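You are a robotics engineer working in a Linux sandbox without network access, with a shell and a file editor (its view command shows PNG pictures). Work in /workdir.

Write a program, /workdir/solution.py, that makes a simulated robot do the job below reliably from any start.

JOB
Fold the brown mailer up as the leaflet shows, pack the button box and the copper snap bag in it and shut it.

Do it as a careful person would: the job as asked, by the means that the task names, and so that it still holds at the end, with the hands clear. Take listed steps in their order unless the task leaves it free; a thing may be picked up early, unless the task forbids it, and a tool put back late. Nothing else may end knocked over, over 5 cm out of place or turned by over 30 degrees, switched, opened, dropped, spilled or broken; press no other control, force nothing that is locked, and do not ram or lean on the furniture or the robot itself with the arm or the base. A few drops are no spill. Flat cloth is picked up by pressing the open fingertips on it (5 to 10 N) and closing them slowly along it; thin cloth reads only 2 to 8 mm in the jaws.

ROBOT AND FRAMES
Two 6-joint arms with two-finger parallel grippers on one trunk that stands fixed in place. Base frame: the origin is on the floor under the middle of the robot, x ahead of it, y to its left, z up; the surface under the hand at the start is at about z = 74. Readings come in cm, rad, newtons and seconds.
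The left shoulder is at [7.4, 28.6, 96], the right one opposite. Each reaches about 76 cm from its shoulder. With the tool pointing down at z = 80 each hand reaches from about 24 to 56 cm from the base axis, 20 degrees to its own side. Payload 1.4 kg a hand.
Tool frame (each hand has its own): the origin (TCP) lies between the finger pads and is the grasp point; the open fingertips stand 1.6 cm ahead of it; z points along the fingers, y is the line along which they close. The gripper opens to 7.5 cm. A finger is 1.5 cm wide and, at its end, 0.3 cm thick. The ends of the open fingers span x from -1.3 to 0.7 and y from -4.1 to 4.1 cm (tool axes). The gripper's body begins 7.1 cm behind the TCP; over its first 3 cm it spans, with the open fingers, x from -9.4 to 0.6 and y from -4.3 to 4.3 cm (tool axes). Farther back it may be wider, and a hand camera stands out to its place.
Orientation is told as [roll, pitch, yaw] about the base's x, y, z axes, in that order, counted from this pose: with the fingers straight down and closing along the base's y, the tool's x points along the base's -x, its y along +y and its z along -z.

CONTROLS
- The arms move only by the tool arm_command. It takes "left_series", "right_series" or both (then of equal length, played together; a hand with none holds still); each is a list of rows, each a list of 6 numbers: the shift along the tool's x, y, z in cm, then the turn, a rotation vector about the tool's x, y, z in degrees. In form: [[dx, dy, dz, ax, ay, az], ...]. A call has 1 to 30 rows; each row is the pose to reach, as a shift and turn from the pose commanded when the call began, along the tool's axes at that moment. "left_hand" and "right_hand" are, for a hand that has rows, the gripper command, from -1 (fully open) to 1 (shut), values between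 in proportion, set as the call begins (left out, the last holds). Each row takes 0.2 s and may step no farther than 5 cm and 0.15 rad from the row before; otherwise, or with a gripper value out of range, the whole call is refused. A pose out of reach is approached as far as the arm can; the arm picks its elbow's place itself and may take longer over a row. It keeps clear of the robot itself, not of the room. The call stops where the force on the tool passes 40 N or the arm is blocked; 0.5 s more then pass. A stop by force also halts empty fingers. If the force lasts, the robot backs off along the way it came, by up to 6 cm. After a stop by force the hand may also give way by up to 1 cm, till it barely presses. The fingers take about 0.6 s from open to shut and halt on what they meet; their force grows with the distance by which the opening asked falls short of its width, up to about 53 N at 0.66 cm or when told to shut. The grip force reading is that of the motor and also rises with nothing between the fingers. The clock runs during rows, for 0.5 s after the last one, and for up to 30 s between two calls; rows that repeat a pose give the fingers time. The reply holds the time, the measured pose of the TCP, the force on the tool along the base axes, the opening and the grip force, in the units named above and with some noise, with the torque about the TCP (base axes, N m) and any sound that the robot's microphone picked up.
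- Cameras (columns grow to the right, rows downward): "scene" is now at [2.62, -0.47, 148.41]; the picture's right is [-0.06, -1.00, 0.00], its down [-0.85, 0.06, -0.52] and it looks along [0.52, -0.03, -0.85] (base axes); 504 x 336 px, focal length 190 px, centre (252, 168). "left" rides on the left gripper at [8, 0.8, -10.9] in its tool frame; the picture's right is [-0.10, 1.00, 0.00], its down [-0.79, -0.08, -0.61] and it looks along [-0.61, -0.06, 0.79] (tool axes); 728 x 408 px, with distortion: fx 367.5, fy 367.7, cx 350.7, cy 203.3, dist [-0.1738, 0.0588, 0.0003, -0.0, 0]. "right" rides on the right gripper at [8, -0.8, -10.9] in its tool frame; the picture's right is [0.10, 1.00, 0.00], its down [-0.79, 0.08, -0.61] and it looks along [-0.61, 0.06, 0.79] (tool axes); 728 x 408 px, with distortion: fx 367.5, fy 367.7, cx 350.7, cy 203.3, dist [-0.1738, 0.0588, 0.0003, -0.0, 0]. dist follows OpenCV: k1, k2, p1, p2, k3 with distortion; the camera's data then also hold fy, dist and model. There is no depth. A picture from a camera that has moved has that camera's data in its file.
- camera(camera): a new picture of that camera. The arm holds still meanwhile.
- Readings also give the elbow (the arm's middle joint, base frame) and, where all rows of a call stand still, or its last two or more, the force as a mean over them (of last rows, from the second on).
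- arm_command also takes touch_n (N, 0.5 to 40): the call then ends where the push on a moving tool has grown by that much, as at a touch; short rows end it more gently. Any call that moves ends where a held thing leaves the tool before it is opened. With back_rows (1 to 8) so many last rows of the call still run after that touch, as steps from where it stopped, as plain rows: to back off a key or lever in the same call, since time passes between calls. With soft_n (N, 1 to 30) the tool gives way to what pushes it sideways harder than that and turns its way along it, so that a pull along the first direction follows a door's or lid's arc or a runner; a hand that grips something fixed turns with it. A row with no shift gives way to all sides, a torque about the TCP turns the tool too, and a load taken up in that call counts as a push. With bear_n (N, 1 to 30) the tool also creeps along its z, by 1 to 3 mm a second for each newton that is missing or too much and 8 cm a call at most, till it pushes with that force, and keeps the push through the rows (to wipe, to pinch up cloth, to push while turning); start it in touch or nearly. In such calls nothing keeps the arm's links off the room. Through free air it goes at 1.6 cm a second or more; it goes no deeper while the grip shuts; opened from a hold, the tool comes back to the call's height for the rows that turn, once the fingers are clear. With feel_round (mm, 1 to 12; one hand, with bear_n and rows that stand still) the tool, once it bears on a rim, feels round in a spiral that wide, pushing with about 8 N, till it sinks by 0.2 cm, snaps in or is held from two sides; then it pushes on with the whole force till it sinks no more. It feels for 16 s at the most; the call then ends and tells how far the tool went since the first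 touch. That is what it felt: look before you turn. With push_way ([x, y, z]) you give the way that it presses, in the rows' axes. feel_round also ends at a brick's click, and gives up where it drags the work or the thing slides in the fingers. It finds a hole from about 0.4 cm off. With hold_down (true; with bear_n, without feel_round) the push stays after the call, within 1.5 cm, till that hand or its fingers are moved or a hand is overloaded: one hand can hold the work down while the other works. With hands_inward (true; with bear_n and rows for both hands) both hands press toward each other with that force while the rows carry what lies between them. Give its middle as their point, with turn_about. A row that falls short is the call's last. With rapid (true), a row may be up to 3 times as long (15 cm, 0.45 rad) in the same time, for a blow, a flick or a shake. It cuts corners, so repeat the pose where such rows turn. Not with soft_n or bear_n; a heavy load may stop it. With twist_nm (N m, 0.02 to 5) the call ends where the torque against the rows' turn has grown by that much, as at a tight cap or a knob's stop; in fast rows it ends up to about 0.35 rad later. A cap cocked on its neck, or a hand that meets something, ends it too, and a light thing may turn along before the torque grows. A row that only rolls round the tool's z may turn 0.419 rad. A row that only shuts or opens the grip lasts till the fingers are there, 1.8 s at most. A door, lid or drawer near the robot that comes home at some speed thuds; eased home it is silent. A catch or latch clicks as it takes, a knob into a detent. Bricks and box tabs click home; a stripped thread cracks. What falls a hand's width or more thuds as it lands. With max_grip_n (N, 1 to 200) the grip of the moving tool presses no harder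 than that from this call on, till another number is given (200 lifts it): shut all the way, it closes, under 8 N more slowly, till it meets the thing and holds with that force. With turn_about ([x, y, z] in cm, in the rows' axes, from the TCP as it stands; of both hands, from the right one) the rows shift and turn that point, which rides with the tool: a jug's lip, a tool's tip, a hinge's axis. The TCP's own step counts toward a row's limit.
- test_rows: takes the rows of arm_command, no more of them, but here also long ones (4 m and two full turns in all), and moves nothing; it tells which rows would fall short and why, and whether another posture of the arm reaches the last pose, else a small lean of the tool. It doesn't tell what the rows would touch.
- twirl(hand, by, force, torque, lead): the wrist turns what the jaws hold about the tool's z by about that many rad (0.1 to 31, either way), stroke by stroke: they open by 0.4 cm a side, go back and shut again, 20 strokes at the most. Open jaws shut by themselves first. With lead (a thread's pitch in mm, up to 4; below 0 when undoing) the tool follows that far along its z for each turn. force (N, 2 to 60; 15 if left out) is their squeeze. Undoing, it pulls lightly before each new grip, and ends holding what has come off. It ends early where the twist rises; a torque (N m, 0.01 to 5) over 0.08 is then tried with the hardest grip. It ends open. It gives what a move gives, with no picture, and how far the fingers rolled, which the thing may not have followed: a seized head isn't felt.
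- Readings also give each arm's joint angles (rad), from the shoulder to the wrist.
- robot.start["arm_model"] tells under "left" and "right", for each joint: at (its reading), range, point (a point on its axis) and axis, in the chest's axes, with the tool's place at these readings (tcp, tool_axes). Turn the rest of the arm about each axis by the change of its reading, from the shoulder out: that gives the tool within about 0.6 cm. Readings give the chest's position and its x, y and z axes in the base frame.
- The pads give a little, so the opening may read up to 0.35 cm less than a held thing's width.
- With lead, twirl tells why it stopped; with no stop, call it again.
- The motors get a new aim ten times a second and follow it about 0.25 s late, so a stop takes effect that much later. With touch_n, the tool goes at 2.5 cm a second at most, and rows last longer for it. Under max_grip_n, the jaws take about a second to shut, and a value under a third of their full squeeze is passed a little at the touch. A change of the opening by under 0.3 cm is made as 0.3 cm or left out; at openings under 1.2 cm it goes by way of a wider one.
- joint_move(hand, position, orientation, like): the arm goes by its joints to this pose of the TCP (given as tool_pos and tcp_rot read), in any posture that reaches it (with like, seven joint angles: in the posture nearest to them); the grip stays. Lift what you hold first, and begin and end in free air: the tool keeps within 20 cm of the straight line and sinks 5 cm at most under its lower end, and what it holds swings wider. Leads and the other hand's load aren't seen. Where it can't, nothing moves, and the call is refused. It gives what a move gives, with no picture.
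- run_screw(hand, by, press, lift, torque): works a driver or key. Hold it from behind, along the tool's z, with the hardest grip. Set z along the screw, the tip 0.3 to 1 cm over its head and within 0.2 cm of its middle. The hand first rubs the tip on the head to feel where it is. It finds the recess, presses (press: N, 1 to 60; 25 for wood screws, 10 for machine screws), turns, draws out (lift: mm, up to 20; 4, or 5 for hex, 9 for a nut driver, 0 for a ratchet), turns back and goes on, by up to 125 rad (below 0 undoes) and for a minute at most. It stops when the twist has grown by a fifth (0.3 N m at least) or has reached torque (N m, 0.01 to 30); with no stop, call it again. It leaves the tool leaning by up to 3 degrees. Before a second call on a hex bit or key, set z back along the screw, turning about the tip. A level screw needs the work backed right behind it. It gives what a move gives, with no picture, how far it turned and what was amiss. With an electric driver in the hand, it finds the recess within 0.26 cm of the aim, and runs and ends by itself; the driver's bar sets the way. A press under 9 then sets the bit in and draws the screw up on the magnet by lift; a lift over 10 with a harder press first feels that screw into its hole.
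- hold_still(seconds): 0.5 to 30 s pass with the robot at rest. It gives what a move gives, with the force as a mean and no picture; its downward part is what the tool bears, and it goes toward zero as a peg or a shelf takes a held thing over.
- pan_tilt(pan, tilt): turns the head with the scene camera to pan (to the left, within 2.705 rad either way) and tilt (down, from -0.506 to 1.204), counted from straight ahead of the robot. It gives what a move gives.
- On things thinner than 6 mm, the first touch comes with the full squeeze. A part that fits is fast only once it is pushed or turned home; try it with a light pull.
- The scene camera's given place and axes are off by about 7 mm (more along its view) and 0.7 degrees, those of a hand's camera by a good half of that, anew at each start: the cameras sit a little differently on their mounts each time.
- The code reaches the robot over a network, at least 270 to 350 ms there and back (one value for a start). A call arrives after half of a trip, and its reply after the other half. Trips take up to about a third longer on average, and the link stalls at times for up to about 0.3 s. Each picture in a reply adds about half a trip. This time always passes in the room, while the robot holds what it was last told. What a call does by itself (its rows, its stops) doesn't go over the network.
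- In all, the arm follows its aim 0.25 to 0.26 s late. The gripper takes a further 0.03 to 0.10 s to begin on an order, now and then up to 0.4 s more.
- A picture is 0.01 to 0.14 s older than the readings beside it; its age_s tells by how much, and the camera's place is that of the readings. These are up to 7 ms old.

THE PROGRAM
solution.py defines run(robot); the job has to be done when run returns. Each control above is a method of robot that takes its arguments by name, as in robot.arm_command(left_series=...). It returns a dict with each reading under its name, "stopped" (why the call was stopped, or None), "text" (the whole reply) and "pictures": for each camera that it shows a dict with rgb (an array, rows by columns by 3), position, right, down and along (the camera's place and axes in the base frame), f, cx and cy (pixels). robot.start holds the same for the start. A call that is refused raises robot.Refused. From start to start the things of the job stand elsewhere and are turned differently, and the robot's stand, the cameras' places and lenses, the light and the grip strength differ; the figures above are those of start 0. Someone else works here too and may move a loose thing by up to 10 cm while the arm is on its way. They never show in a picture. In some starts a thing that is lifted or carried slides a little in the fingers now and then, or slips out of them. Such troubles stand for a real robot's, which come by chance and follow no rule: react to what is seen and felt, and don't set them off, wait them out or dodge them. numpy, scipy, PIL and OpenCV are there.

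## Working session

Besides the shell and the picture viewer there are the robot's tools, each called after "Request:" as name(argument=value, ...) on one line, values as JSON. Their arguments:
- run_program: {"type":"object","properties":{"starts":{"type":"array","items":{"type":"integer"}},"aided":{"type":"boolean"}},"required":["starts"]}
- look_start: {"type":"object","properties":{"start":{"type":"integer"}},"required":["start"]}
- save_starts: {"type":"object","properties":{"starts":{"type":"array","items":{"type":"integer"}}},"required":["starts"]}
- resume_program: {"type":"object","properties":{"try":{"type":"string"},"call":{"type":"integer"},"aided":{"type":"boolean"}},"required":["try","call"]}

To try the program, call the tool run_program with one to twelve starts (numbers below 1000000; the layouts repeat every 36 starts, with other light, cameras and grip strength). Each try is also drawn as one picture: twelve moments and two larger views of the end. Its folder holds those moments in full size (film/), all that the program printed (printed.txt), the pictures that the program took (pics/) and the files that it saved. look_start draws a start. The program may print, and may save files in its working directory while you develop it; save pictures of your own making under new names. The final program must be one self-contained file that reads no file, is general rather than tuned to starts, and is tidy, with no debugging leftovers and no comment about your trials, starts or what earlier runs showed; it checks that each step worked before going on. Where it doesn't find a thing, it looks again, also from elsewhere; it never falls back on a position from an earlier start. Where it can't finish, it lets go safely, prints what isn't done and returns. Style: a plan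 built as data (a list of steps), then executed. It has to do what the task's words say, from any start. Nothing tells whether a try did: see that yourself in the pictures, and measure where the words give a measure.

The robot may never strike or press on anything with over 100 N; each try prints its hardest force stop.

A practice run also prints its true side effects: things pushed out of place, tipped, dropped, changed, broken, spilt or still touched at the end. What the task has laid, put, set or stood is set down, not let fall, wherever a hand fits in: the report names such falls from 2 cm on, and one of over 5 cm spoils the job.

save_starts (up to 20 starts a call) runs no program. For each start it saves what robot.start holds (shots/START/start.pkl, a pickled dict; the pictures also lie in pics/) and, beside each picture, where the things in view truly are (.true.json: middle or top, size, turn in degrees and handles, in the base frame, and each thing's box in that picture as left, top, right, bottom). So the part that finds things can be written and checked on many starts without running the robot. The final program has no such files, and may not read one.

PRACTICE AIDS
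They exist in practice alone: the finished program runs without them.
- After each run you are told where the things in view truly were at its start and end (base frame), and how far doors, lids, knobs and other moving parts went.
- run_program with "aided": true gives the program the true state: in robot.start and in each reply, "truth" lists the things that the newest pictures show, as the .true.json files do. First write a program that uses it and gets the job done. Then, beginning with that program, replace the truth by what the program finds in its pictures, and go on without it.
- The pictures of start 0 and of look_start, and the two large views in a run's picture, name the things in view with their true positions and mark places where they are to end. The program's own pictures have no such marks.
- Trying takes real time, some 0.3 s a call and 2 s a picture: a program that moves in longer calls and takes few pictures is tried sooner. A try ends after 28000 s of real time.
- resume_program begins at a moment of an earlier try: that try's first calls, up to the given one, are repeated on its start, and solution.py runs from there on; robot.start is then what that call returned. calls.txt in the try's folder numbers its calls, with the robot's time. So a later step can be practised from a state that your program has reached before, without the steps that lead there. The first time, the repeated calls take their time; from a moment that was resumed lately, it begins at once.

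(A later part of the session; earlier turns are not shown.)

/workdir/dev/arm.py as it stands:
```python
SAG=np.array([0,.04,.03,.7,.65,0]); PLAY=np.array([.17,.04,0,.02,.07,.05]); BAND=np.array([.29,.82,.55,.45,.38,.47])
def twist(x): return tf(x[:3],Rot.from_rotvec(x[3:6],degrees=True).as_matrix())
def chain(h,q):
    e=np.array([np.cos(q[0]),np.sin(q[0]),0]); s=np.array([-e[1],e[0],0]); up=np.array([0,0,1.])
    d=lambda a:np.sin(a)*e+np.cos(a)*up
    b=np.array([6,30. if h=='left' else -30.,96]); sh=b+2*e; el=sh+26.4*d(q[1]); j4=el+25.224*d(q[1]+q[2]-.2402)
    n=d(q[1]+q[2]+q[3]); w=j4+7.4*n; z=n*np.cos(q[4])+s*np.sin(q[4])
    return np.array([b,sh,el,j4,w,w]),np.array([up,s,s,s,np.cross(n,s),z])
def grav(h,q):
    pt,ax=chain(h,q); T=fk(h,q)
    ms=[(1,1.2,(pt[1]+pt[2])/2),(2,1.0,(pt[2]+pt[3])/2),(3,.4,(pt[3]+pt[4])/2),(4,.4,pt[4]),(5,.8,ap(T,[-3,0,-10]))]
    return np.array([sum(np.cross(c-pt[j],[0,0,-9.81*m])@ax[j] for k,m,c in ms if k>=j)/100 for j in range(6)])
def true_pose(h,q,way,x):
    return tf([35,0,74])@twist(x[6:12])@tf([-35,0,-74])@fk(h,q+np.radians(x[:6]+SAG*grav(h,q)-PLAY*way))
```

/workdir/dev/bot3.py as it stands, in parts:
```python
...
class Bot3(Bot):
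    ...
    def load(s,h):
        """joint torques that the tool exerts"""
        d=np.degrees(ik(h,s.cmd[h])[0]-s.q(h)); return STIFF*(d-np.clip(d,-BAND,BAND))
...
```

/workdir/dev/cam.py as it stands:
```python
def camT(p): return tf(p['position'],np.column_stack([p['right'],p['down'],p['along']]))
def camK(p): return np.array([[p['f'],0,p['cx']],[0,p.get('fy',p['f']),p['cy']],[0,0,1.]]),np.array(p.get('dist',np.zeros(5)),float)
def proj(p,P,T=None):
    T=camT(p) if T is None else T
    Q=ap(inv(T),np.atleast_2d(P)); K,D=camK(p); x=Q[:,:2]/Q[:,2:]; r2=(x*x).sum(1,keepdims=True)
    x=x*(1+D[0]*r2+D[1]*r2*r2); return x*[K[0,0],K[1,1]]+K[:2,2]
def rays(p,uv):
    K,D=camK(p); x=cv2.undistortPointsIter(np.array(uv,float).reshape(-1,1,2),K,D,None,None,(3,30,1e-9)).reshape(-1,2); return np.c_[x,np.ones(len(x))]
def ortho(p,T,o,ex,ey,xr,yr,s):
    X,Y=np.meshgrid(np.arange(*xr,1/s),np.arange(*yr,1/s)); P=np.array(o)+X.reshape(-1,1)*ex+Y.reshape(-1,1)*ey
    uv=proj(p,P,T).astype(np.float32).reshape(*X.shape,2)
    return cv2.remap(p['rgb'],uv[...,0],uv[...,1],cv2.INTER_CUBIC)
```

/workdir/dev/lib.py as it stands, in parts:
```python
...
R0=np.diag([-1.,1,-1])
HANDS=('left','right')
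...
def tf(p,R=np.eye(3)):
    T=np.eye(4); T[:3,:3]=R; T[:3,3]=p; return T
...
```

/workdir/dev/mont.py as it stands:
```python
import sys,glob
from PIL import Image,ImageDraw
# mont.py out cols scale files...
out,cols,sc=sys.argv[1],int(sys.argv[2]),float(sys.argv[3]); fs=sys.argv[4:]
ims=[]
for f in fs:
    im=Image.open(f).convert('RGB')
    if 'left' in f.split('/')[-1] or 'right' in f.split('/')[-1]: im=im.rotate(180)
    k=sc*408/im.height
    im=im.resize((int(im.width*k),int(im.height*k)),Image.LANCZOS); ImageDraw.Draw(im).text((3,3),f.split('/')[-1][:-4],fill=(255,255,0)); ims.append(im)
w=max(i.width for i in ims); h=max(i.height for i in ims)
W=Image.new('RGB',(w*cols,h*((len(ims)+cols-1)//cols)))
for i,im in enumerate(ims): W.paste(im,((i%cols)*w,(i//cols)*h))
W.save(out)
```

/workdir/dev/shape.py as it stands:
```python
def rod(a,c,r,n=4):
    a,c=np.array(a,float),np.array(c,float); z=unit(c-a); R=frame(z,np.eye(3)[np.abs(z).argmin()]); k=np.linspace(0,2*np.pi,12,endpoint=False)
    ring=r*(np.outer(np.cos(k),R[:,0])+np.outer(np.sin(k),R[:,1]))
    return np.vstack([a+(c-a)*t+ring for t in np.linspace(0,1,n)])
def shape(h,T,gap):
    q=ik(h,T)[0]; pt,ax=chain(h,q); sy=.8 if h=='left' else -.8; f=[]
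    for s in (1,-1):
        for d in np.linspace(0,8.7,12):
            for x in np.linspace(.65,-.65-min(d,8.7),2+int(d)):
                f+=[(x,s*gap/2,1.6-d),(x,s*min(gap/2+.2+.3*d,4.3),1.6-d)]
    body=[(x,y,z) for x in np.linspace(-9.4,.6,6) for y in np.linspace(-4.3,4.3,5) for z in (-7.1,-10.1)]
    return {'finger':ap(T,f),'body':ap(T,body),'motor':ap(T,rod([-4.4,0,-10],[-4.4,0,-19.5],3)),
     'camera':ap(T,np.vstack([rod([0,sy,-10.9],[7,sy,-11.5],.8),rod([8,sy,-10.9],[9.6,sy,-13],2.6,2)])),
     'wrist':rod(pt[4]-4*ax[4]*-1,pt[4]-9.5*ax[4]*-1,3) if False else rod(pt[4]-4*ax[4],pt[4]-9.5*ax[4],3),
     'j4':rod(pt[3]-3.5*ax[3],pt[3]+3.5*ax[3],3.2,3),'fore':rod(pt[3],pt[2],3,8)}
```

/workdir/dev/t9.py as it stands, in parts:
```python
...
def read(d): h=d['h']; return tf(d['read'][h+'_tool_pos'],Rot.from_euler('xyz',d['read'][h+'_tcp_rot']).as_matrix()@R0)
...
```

View /workdir/v/a.png

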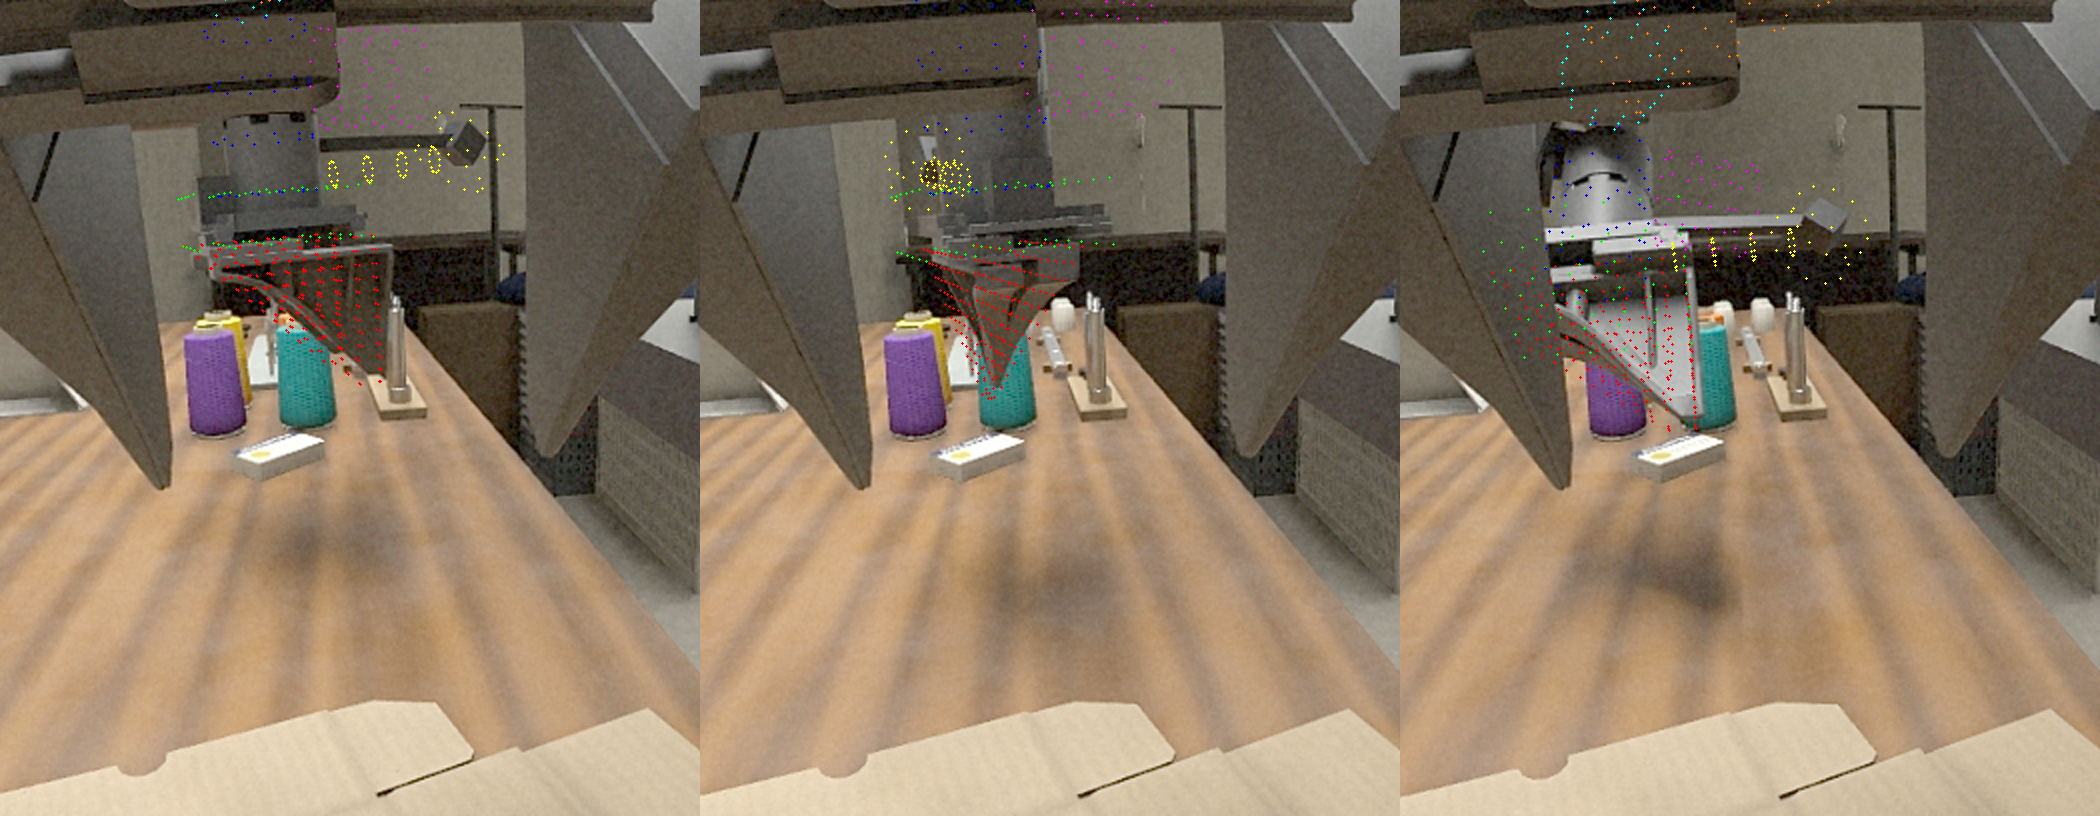

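```bash
cd /workdir; python - <<'EOF'
s=open('dev/shape.py').read()
s=s.replace("rod(pt[4]-4*ax[4]*-1,pt[4]-9.5*ax[4]*-1,3) if False else rod(pt[4]-4*ax[4],pt[4]-9.5*ax[4],3)","rod(pt[4]+4*ax[4],pt[4]+9.5*ax[4],3)")
s=s.replace("rod([0,sy,-10.9],[7,sy,-11.5],.8),rod([8,sy,-10.9],[9.6,sy,-13],2.6,2)","rod([-1,sy,-12.6],[7,sy,-12.4],.7),rod([8,sy,-11],[9.4,sy,-12.9],1.8,2)")
open('dev/shape.py','w').write(s)
EOF
cat > dev/t13.py <<'EOF'
exec(''.join(open('dev/'+f).read() for f in ('lib.py','model.py','cam.py','arm.py','shape.py')))
import glob
cal=pickle.load(open('dev/cal.pkl','rb')); ims=[]
for f in [sorted(glob.glob('runs/038*/p*scene.pkl'))[0],sorted(glob.glob('runs/040*/p*scene.pkl'))[1]]:
    d=pickle.load(open(f,'rb')); r=d['read']; p=d['pic']
    im=cv2.resize((255*(p['rgb']/255.)**.55).astype(np.uint8),None,fx=5,fy=5,interpolation=cv2.INTER_CUBIC)
    for h in HANDS:
        M=tf(r[h+'_tool_pos'],Rot.from_euler('xyz',r[h+'_tcp_rot']).as_matrix()@R0)
        for (n,P),c in zip(shape(h,M,r[h+'_finger_gap']).items(),[(255,0,0),(0,255,0),(0,0,255),(255,255,0),(255,0,255),(0,255,255),(255,128,0)]):
            for u in proj(p,P)*5+2: cv2.circle(im,tuple(u.round().astype(int)),1,c,-1)
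    ims.append(im[480:1050,650:2000])
cv2.imwrite('v/a.png',np.vstack(ims)[...,::-1])
EOF
python dev/t13.py
```

```text
(no output)
```

View /workdir/v/a.png

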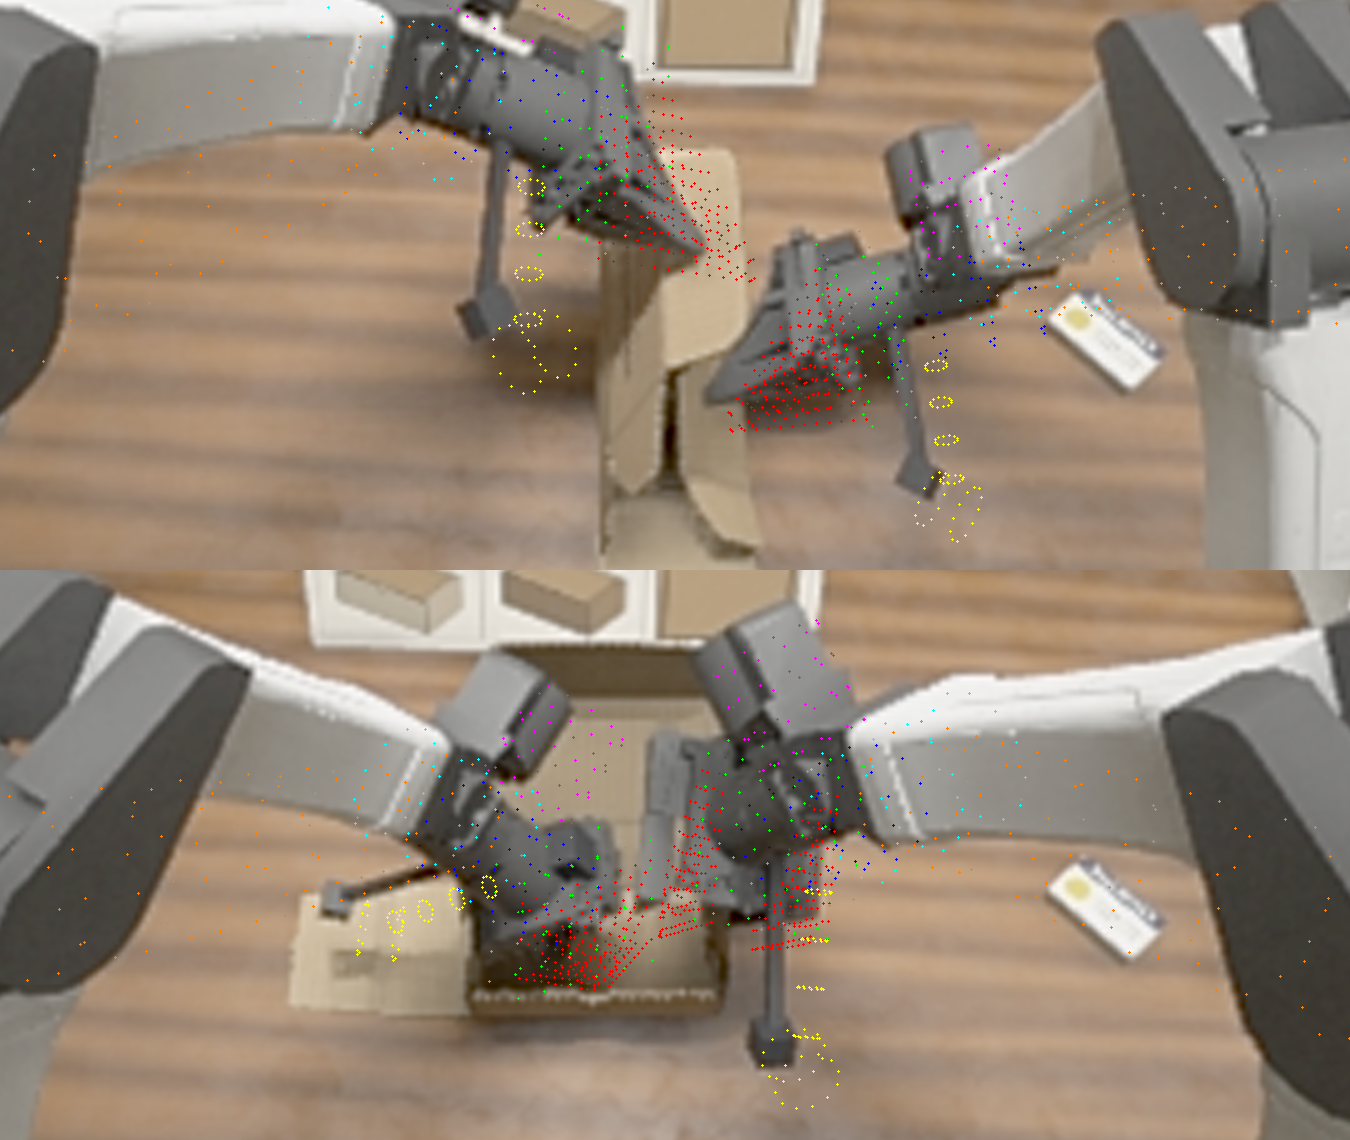

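```bash
cd /workdir/dev; ls -la; cat mk.sh show.sh; cat lib.py
```

```text
total 3956
drwxr-xr-x 2 agent agent    4096 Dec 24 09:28 .
drwxr-xr-x 8 agent agent    4096 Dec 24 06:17 ..
-rw-r--r-- 1 agent agent    1014 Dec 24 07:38 arm.py
-rw-r--r-- 1 agent agent    4706 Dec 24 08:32 bot2.py
-rw-r--r-- 1 agent agent    5853 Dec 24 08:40 bot3.py
-rw-r--r-- 1 agent agent    1227 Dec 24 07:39 cal.pkl
-rw-r--r-- 1 agent agent     877 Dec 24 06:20 cam.py
-rw-r--r-- 1 agent agent     591 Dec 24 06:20 e1.py
-rw-r--r-- 1 agent agent     381 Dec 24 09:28 e10.py
-rw-r--r-- 1 agent agent     524 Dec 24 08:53 e11.py
-rw-r--r-- 1 agent agent    1506 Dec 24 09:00 e12.py
-rw-r--r-- 1 agent agent     598 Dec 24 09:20 e13.py
-rw-r--r-- 1 agent agent     360 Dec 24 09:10 e14.py
-rw-r--r-- 1 agent agent     814 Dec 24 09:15 e15.py
-rw-r--r-- 1 agent agent     910 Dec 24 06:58 e2.py
-rw-r--r-- 1 agent agent    1243 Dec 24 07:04 e3.py
-rw-r--r-- 1 agent agent    1345 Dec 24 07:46 e4.py
-rw-r--r-- 1 agent agent    1120 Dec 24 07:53 e5.py
-rw-r--r-- 1 agent agent    1293 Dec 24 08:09 e6.py
-rw-r--r-- 1 agent agent     569 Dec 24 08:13 e7.py
-rw-r--r-- 1 agent agent     673 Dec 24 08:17 e8.py
-rw-r--r-- 1 agent agent     342 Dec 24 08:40 e9.py
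-rw-r--r-- 1 agent agent    5773 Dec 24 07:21 fit.py
-rw-r--r-- 1 agent agent     638 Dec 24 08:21 lay2.py
-rw-r--r-- 1 agent agent    6894 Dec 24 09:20 lib.py
-rwxr-xr-x 1 agent agent      53 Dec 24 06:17 mk.sh
-rw-r--r-- 1 agent agent    2201 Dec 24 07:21 model.py
-rw-r--r-- 1 agent agent     667 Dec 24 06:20 mont.py
-rw-r--r-- 1 agent agent 2774978 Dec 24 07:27 pnp.pkl
-rw-r--r-- 1 agent agent 1066850 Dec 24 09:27 self.pkl
-rw-r--r-- 1 agent agent    1028 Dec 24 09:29 shape.py
-rw-r--r-- 1 agent agent     274 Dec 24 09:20 show.sh
-rw-r--r-- 1 agent agent    6313 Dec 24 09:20 steps.py
-rw-r--r-- 1 agent agent    1110 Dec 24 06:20 t1.py
-rw-r--r-- 1 agent agent     630 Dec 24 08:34 t10.py
-rw-r--r-- 1 agent agent     555 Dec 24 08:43 t11.py
-rw-r--r-- 1 agent agent     631 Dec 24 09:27 t12.py
-rw-r--r-- 1 agent agent     852 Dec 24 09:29 t13.py
-rw-r--r-- 1 agent agent     591 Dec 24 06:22 t2.py
-rw-r--r-- 1 agent agent    2744 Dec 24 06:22 t3.py
-rw-r--r-- 1 agent agent    1118 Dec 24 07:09 t4.py
-rw-r--r-- 1 agent agent    1238 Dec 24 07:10 t5.py
-rw-r--r-- 1 agent agent    2575 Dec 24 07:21 t6.py
-rw-r--r-- 1 agent agent     880 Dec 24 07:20 t7.py
-rw-r--r-- 1 agent agent     870 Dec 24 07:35 t8.py
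-rw-r--r-- 1 agent agent    1222 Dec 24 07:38 t9.py
-rw-r--r-- 1 agent agent     460 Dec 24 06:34 zoom.py
#!/bin/sh
cd /workdir/dev; cat "$@" > ../solution.py
#!/bin/sh
# show.sh [n pictures]
cd /workdir; R=$(ls -d runs/* | tail -1); grep -v '^#' $R/log.txt; grep -i 'stop\|reach' $R/log.txt | sed 's/pos\[.*gap[0-9.]*//' | cut -c1-220; cat $R/printed.txt | tail -8
python dev/mont.py v/a.png 2 1 $(ls $R/pics/*.png | tail -${1:-2})
import os, pickle, time
import numpy as np, cv2
from scipy.spatial.transform import Rotation as Rot, Slerp
np.set_printoptions(precision=2, suppress=True, linewidth=200)
R0=np.diag([-1.,1,-1])
HANDS=('left','right')
def rpy(r,p,y): return Rot.from_euler('xyz',[r,p,y],degrees=True).as_matrix()@R0
def torpy(R): return Rot.from_matrix(R@R0).as_euler('xyz',degrees=True)
def rotv(ax,deg):
    ax=np.array(ax,float); return Rot.from_rotvec(ax/np.linalg.norm(ax)*np.radians(deg)).as_matrix()
def unit(v): v=np.array(v,float); return v/np.linalg.norm(v)
def tf(p,R=np.eye(3)):
    T=np.eye(4); T[:3,:3]=R; T[:3,3]=p; return T
def inv(T): return tf(-T[:3,:3].T@T[:3,3],T[:3,:3].T)
def ap(T,P): return np.asarray(P,float)@T[:3,:3].T+T[:3,3]
def frame(z,x):
    z=unit(z); x=np.array(x,float); x=unit(x-z*(x@z)); return np.column_stack([x,np.cross(z,x),z])
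LIM=np.array([[-2.583,2.583],[-1.536,2.059],[.25,3.054],[-1.536,1.536],[-1.536,1.536],[-2.059,2.059]])
def ik(h,T):
    """joints (yaw,shoulder,elbow,pitch,side,roll), margin in degrees, points"""
    R=T[:3,:3]; base=np.array([6,30. if h=='left' else -30.,96])
    w=T[:3,3]-4.4*R[:,0]-16.63*R[:,2]; d=w-base
    q1=np.arctan2(d[1],d[0]); e=np.array([np.cos(q1),np.sin(q1),0]); s=np.array([-e[1],e[0],0]); z=R[:,2]
    q5=np.arcsin(np.clip(z@s,-1,1)); n=unit(z-s*(z@s)); a=np.arctan2(n@e,n[2])%(2*np.pi)
    j4=w-7.4*n; r=(j4-base)@e-2; hh=j4[2]-96; L=np.hypot(r,hh)
    c=(L*L-26.4**2-25.224**2)/(2*26.4*25.224)
    b=np.arccos(np.clip(c,-1,1)); q2=np.arctan2(r,hh)-np.arctan2(25.224*np.sin(b),26.4+25.224*np.cos(b))
    q3=b+.2402; q4=a-q2-q3
    x0=np.cross(s,n)
    q6=np.arctan2(np.cross(x0,R[:,0])@z,x0@R[:,0])
    q=np.array([q1,q2,q3,q4,q5,q6])
    m=np.degrees(np.minimum(q-LIM[:,0],LIM[:,1]-q)); 
    if c>1: m[2]=-(L-51.6)*5-1
    sh=base+2*e; el=sh+26.4*(np.sin(q2)*e+np.cos(q2)*np.array([0,0,1.]))
    return q,m,np.array([sh,el,j4,w])
class Bot:
    def __init__(s,robot):
        s.r=robot; s.last=robot.start; s.keys=set(robot.start); s.n=0; s.f=open('log.txt','a'); s.rec=[]
        s.cmd={h:s.meas(h) for h in HANDS}; s.truth={}; s.note(robot.start)
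    def log(s,*a): print(*a,file=s.f,flush=True)
    def note(s,r):
        if 'left_tool_pos' in r: s.last=r
        for t in r.get('truth') or []:
            if isinstance(t,dict) and 'name' in t: s.truth[t['name']]=t
    def call(s,name,**kw):
        r=getattr(s.r,name)(**kw); s.n+=1; s.note(r)
        if 'click' in r['text'] or 'thud' in r['text']: s.log('> SOUND',[l for l in r['text'].split('\n') if 'click' in l or 'thud' in l])
        return r
    def meas(s,h): return tf(s.last[h+'_tool_pos'],Rot.from_euler('xyz',s.last[h+'_tcp_rot']).as_matrix()@R0)
    def force(s,h): return np.array(s.last[h+'_wrist_force'])
    def pic(s,c,tag=''):
        r=s.call('camera',camera=c); p=r['pictures'][c]
        d={k:v for k,v in r.items() if k not in('pictures',)}; d['pic']=p; d['cam']=c; d['cmd']=dict(s.cmd); d['read']={k:v for k,v in s.last.items() if k not in ('pictures','truth')}
        pickle.dump(d,open(f'p{s.n:03d}_{c}{tag}.pkl','wb'))
        return p
    def path(s,T0,Ts,step,rstep):
        out=[]
        for T in Ts:
            d=T[:3,3]-T0[:3,3]; rv=Rot.from_matrix(T0[:3,:3].T@T[:3,:3]).as_rotvec()
            n=max(1,int(np.ceil(max(np.linalg.norm(d)/step,np.linalg.norm(rv)/rstep)-1e-6)))
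            out+=[tf(T0[:3,3]+d*k/n,T0[:3,:3]@Rot.from_rotvec(rv*k/n).as_matrix()) for k in range(1,n+1)]
            T0=T
        return out
    def move(s,left=None,right=None,gl=None,gr=None,step=3.,rstep=.12,tag='',**kw):
        P={h:s.path(s.cmd[h],[v] if np.ndim(v)==2 else v,step,rstep) for h,v in (('left',left),('right',right)) if v is not None}
        G={'left':gl,'right':gr}
        for h in HANDS:
            if G[h] is not None and h not in P: P[h]=[s.cmd[h]]
        n=max(map(len,P.values())); C0=dict(s.cmd)
        for h in P: P[h]+=[P[h][-1]]*(n-len(P[h]))
        for i in range(0,n,30):
            a=dict(kw)
            for h in P:
                Ti=inv(s.cmd[h]); rows=[]
                for T in P[h][i:i+30]:
                    D=Ti@T; rows.append([float(v) for v in (*D[:3,3],*Rot.from_matrix(D[:3,:3]).as_rotvec(degrees=True))])
                a[h+'_series']=rows
                if G[h] is not None: a[h+'_hand']=G[h]
            r=s.call('arm_command',**a); bad=r['stopped'] is not None
            extra=[f'{k}: {v}' for k,v in r.items() if k not in ('stopped','text','t','pictures','chest position','chest axes','head pan, tilt') and k not in('truth',) and 'allow a turn' not in k and 'mean' not in k and not k.startswith(('left_','right_'))]
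            bad|=any('reach' in e for e in extra)
            for h in P:
                s.cmd[h]=P[h][min(i+29,n-1)]; M=s.meas(h)
                with open('rec.pk','ab') as f: pickle.dump((tag,h,s.cmd[h],M,r[h+'_wrist_force'],r[h+'_wrist_torque'],r['stopped']),f)
                s.log(f"#{s.n} t{r['t']} {tag} {h[0]} pos{M[:3,3]} err{M[:3,3]-s.cmd[h][:3,3]} rerr{Rot.from_matrix(M[:3,:3]@s.cmd[h][:3,:3].T).as_rotvec(degrees=True)} F{s.force(h)} gap{r[h+'_finger_gap']}",(r['stopped'] or '')[:80],*[e[:150] for e in extra if not e.startswith('stop')])
                if "row's line" in (r['stopped'] or ''):
                    k=i+int(r['stopped'].split('row ')[1].split()[0])-1; A=P[h][k-1] if k else C0[h]; B=P[h][k]; d=B[:3,3]-A[:3,3]
                    s.cmd[h]=B.copy()
                    if d@d>1e-8: s.cmd[h][:3,3]=A[:3,3]+d*((M[:3,3]-A[:3,3])@d)/(d@d)
                elif bad or 'bear_n' in kw or 'soft_n' in kw: s.cmd[h]=M
            if bad: return False
        return True
    def go(s,h,T,g=None,**kw): return s.move(**{h:T,'g'+h[0]:g},**kw)
    def jm(s,h,T):
        r=s.call('joint_move',hand=h,position=[float(v) for v in T[:3,3]],orientation=[float(v) for v in np.radians(torpy(T[:3,:3]))]); s.cmd[h]=T
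        M=s.meas(h); s.log(f"#{s.n} jm {h} err{M[:3,3]-T[:3,3]} rerr{Rot.from_matrix(M[:3,:3]@T[:3,:3].T).as_rotvec(degrees=True)}",r['stopped'])
    def angles(s):
        return ' '.join(f"{''.join(w[0] for w in k.split()[2:])}={t['now']:.0f}" for k,t in sorted(s.truth.items()) if 'now' in t and 'mailer' in k and abs(t['now'])>=.5)
def fk(h,q):
    e=np.array([np.cos(q[0]),np.sin(q[0]),0]); s=np.array([-e[1],e[0],0]); up=np.array([0,0,1.])
    d=lambda a:np.sin(a)*e+np.cos(a)*up
    sh=np.array([6,30. if h=='left' else -30.,96])+2*e; el=sh+26.4*d(q[1]); j4=el+25.224*d(q[1]+q[2]-.2402)
    n=d(q[1]+q[2]+q[3]); w=j4+7.4*n; z=n*np.cos(q[4])+s*np.sin(q[4]); x0=np.cross(s,n); x=x0*np.cos(q[5])+np.cross(z,x0)*np.sin(q[5])
    return tf(w+4.4*x+16.63*z,np.column_stack([x,np.cross(z,x),z]))
def jpath(h,A,B,low=None):
    qa,qb=ik(h,A)[0],ik(h,B)[0]; n=max(2,int(np.abs(qb-qa).max()/.07)+1); out=[fk(h,qa+(qb-qa)*k/n) for k in range(1,n)]+[B]
    return out
PARK={'left':tf([27,38,97],rpy(0,-20,20)),'right':tf([27,-38,97],rpy(0,-20,-20))}
```

```bash
cd /workdir/dev; cat model.py arm.py bot3.py
```

```text
CARD=0.3
def arc(cu,cv,r,a0,a1,n=4):
    return [(cu+r*np.cos(a),cv+r*np.sin(a)) for a in np.radians(np.linspace(a0,a1,n+1))]
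def make_panels():
    P={'base':(None,(0,0),(0,1),[(-8.83,-5.17),(8.83,-5.17),(8.83,5.17),(-8.83,5.17)])}
    P['front']=('base',(0,-5.17),(0,-1),[(-8.5,-5.17),(-8.5,-11.21),*arc(0,-11.21,1.12,180,0),(8.5,-11.21),(8.5,-5.17)])
    P['back']=('base',(0,5.17),(0,1),[(-8.5,5.17),(8.5,5.17),(8.5,11.3),(-8.5,11.3)])
    P['lid']=('back',(0,11.27),(0,1),[(-7.73,11.27),(7.73,11.27),(7.73,21.2),(-7.73,21.2)])
    P['tuck']=('lid',(0,21.2),(0,1),[(7.29,21.2),*arc(5.09,24.55,2.2,0,90),*arc(-5.09,24.55,2.2,90,180),(-7.29,21.2)])
    for n,s in (('R',1),('L',-1)):
        def add(name,parent,u,pts):
            pts=[(s*a,b) for a,b in pts]
            P[name+n]=(parent+n if parent+n in P else parent,(s*u,0),(s,0),pts[::s])
        add('outer','base',8.83,[(8.83,-5.33),(14.93,-5.33),(14.93,5.33),(8.83,5.33)])
        add('top','outer',14.93,[(14.93,-5.33),(15.6,-5.33),(15.6,5.33),(14.93,5.33)])
        add('inner','top',15.6,[(15.6,-4.94),(21.59,-4.65),(21.59,4.65),(15.6,4.94)])
        add('bear','back',8.47,[(8.47,5.6),(12.9,5.6),(13.25,5.95),(13.25,9.6),(10.7,11.02),(8.47,11.19)])
        add('fear','front',8.47,[(8.47,-11.09),(10.7,-10.94),(13.23,-9.5),(13.23,-5.92),(12.9,-5.57),(8.47,-5.57)])
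        add('wing','lid',7.73,[(7.73,11.6),(8.7,11.8),(9.6,12.15),(10.5,12.8),(11.3,13.6),(12.2,14.77),(12.95,16.0),(12.95,18.97),(7.73,20.83)])
    return P
PANELS=make_panels()
def frames(ang):
    F={}
    for n,(par,pt,out,_) in PANELS.items():
        if par is None: F[n]=tf([0,0,CARD/2]); continue
        R=rotv([out[1],-out[0],0],ang.get(n,0)); p=np.array([*pt,0.]); F[n]=F[par]@tf(p-R@p,R)
    return F
TN={'front':'front wall','back':'back wall','lid':'lid','tuck':'tuck flap'}
for n,s in (('R','right '),('L','left ')):
    for k,v in dict(outer='outer wall',top='wall top',inner='inner wall',bear='back ear',fear='front ear',wing='lid wing').items(): TN[k+n]=s+v
def truth_state(tr):
    t=tr['brown mailer']; M=tf([*t['centre'][:2],74.],rotv([0,0,1],t['yaw']))
    return M,{k:tr['brown mailer '+v]['now'] for k,v in TN.items() if 'brown mailer '+v in tr}
SAG=np.array([0,.04,.03,.7,.65,0]); PLAY=np.array([.17,.04,0,.02,.07,.05]); BAND=np.array([.29,.82,.55,.45,.38,.47])
def twist(x): return tf(x[:3],Rot.from_rotvec(x[3:6],degrees=True).as_matrix())
def chain(h,q):
    e=np.array([np.cos(q[0]),np.sin(q[0]),0]); s=np.array([-e[1],e[0],0]); up=np.array([0,0,1.])
    d=lambda a:np.sin(a)*e+np.cos(a)*up
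    b=np.array([6,30. if h=='left' else -30.,96]); sh=b+2*e; el=sh+26.4*d(q[1]); j4=el+25.224*d(q[1]+q[2]-.2402)
    n=d(q[1]+q[2]+q[3]); w=j4+7.4*n; z=n*np.cos(q[4])+s*np.sin(q[4])
    return np.array([b,sh,el,j4,w,w]),np.array([up,s,s,s,np.cross(n,s),z])
def grav(h,q):
    pt,ax=chain(h,q); T=fk(h,q)
    ms=[(1,1.2,(pt[1]+pt[2])/2),(2,1.0,(pt[2]+pt[3])/2),(3,.4,(pt[3]+pt[4])/2),(4,.4,pt[4]),(5,.8,ap(T,[-3,0,-10]))]
    return np.array([sum(np.cross(c-pt[j],[0,0,-9.81*m])@ax[j] for k,m,c in ms if k>=j)/100 for j in range(6)])
def true_pose(h,q,way,x):
    return tf([35,0,74])@twist(x[6:12])@tf([-35,0,-74])@fk(h,q+np.radians(x[:6]+SAG*grav(h,q)-PLAY*way))
STIFF=np.array([1.3,1.3,1.3,.19,.19,.18]); UP=np.array([0,0,1.])
sind=lambda a:np.sin(np.radians(a)); cosd=lambda a:np.cos(np.radians(a))
def yaw(M): return np.degrees(np.arctan2(M[1,0],M[0,0]))
def wrap(a): return (a+180)%360-180
def grip(gap): return float(np.clip(1-gap/3.75,-1,1))
class Aim:
    """tool pose T with the wrench W (N, N cm about the TCP) that the tool is to exert there"""
    def __init__(s,T,W=np.zeros(6)): s.T=T; s.W=W
    def __rmatmul__(s,M): return Aim(M@s.T,np.r_[M[:3,:3]@s.W[:3],M[:3,:3]@s.W[3:]])
    __array_ufunc__=None
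def aim(p,z,x,y=0,F=(0,0,0),depth=1.6,low=False):
    R=frame(z,x); r=R@[0,y,depth]; p=np.array(p,float)+(UP*(.65*abs(R[2,0])+.17*abs(R[2,1])) if low else 0)
    return Aim(tf(p-r,R),np.r_[F,np.cross(r,F)])
def between(A,B,step,turn):
    d=B.T[:3,3]-A.T[:3,3]; rv=Rot.from_matrix(A.T[:3,:3].T@B.T[:3,:3]).as_rotvec()
    n=max(1,int(np.ceil(max((np.linalg.norm(d)+np.linalg.norm(B.W[:3]-A.W[:3])/4)/step,np.linalg.norm(rv)/turn)-1e-6)))
    return [Aim(tf(A.T[:3,3]+d*k,A.T[:3,:3]@Rot.from_rotvec(rv*k).as_matrix()),A.W*(1-k)+B.W*k) for k in np.arange(1,n+1)/n]
def jac(h,q):
    pt,ax=chain(h,q); return np.c_[np.cross(ax,fk(h,q)[:3,3]-pt),ax]/100
class Bot3(Bot):
    def __init__(s,robot,n):
        super().__init__(robot); c=pickle.load(open('/workdir/dev/cal.pkl','rb')); s.cal={h:c[str(n),h] for h in HANDS}
        s.way={h:np.zeros(6) for h in HANDS}; s.trim={h:np.zeros(6) for h in HANDS}; s.M=np.eye(4)
        if robot.start['t']>0:
            for h in HANDS: s.jm(h,s.meas(h))
        s.goal={h:Aim(s.true(h)) for h in HANDS}
    def q(s,h): return ik(h,s.meas(h))[0]
    def load(s,h):
        """joint torques that the tool exerts"""
        d=np.degrees(ik(h,s.cmd[h])[0]-s.q(h)); return STIFF*(d-np.clip(d,-BAND,BAND))
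    def push(s,h):
        q=s.q(h); pt,ax=chain(h,q); J=np.cross(ax,ap(s.meas(h),[0,0,1.6])-pt)/100; w=1/(STIFF*BAND)
        return s.M[:3,:3].T@np.linalg.lstsq(J*w[:,None],s.load(h)*w,rcond=None)[0]
    def true(s,h): return true_pose(h,s.q(h)-np.radians(SAG*s.load(h)),s.way[h],s.cal[h])
    def joints(s,h,A):
        T=A.T
        for _ in range(3): q=ik(h,T)[0]; T=T@inv(true_pose(h,q,np.zeros(6),s.cal[h]))@A.T
        q,m,_=ik(h,T); return q+np.radians((1/STIFF+SAG)*(jac(h,q)@A.W)),m
    def run(s,left=None,right=None,step=1.5,rstep=.1,tag='',world=False,**kw):
        P={}
        for h,v in (('left',left),('right',right)):
            if v is None: continue
            A=s.goal[h]; way=s.way[h]; q0=s.joints(h,A)[0]; P[h]=[]; worst=np.full(6,99.)
            for B in (v if isinstance(v,list) else [v]):
                B=B if world else s.M@B
                for C in between(A,B,step,rstep):
                    q,m=s.joints(h,C); way=np.clip(way+np.degrees(q-q0)/.15,-1,1); q0=q; worst=np.minimum(worst,m)
                    P[h].append(fk(h,q+np.radians((BAND+PLAY)*way)))
                A=B
            if worst.min()<1: s.log('LIMIT',tag,h,worst)
            s.way[h]=way; s.goal[h]=A
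        ok=s.move(**P,step=4.9,rstep=.149,tag=tag,**kw)
        if not ok:
            for h in P: s.goal[h]=Aim(s.true(h))
        return ok
    def do(s,h,T,g=None,**kw): return s.run(**{h:T,'g'+h[0]:g},**kw)
    def fly(s,left=None,right=None,gl=None,gr=None,world=False):
        P={h:[Aim(T) for T in jpath(h,s.goal[h].T,A.T if world else s.M@A.T)] for h,A in (('left',left),('right',right)) if A is not None}
        return s.run(**P,gl=gl,gr=gr,step=4.4,rstep=.135,tag='fly',world=True)
    def to(s,h,A,g=None): return s.fly(**{h:A,'g'+h[0]:g})
    def tip(s,h,side=0): return ap(inv(s.M)@s.true(h),[0,side*s.last[h+'_finger_gap']/2,1.6])
    def sync(s): s.M=truth_state(s.truth)[0]
    def ang(s): return ' '.join(f'{k}={v:.0f}' for k,v in truth_state(s.truth)[1].items() if abs(v)>=1.5)
    def look(s,h,tag='',side=0):
        M=truth_state(s.truth)[0]; D=inv(s.M)@M
        s.log('>',tag,'|',s.ang(),'| tip',s.tip(h,side),'F',s.push(h).round(1),'gap',s.last[h+'_finger_gap'],'slid',D[:2,3].round(1),round(yaw(D),1))
    def park(s,*hs): s.fly(**{h:Aim(PARK[h]) for h in hs or HANDS},world=True)
def flap(d,x):
    """aim maker for a flap that points along d"""
    d=np.array(d,float); x=np.array(x,float); s=np.sign(np.cross(-UP,x)@-d)
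    return lambda r,w,t,y=0,a=0,F=(0,0):aim(d*r+UP*w+x*a,-d*sind(t)-UP*cosd(t),x,s*y,d*F[0]+UP*F[1])
def pry(b,h,R,hinge,edge,a,t,f,top):
    L=edge-hinge
    b.to(h,R(edge+.9,2.5,t,-3.75,a),-1); b.do(h,[R(edge+.9,.1,t,-3.75,a),R(edge+.9,.1,t,-3.75,a,(0,-2.5))],step=.8); b.look(h,'down',-1)
    b.do(h,[R(edge-.2,.1,t,-3.75,a,(-1,-1.5)),R(edge,.1,t,-3.75,a,(-f,-1.5))],step=.5); b.look(h,f'pushed {t} {f}',-1)
    A=lambda k:R(hinge+L*cosd(k),.1+L*sind(k),t+k,-3.75,a,(-f*cosd(k)-.5*sind(k),.5*cosd(k)-f*sind(k)))
    b.do(h,[A(k) for k in np.linspace(0,top/3,3)[1:]],step=3); b.look(h,'1/3',-1)
    b.do(h,[A(k) for k in np.linspace(top/3,top,5)[1:]],step=3); b.look(h,'top',-1)
    b.do(h,R(edge+1.5,L*sind(top)*.7,t+top,-3.75,a)); b.look(h,'free',-1); b.sync()
def pinch(b,h,d,x,edge,a=0,squeeze=8,press=22,top=36):
    R=flap(d,x); s=np.sign(np.cross(-UP,x)@-np.array(d,float)); r=edge-6.85
    def both(t,gap):
        A=R(r,.3,t,gap/2,a,(0,-press)); B=R(r+gap,0,t,-gap/2,a,(0,-3)); return Aim(A.T,A.W+B.W)
    b.to(h,R(r,2.5,2.3,3.75,a),-1); b.do(h,[R(r,.3,2.3,3.75,a),both(2.3,7.5)],step=1); b.look(h,'down',s); b.log('   outer',b.tip(h,-s))
    b.do(h,[both(2.3,6.9)]*4,1,max_grip_n=squeeze); b.look(h,'pinched',s); b.log('   outer',b.tip(h,-s),b.last[h+'_grasp_force'])
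    for t0,t1 in ((2.3,-8),(-8,-top)):
        gap=b.last[h+'_finger_gap']
        b.do(h,[R(r,.3,t,gap/2,a,(0,-press)) for t in np.linspace(t0,t1,4)[1:]],rstep=.07); b.look(h,f't {t1}',s)
    b.do(h,[R(r,.3,t1,3.75,a)],-1,max_grip_n=200); b.do(h,[R(r,3,t1,3.75,a),R(r,7,-10,3.75,a)],step=2.5); b.look(h,'free',s); b.sync()
```

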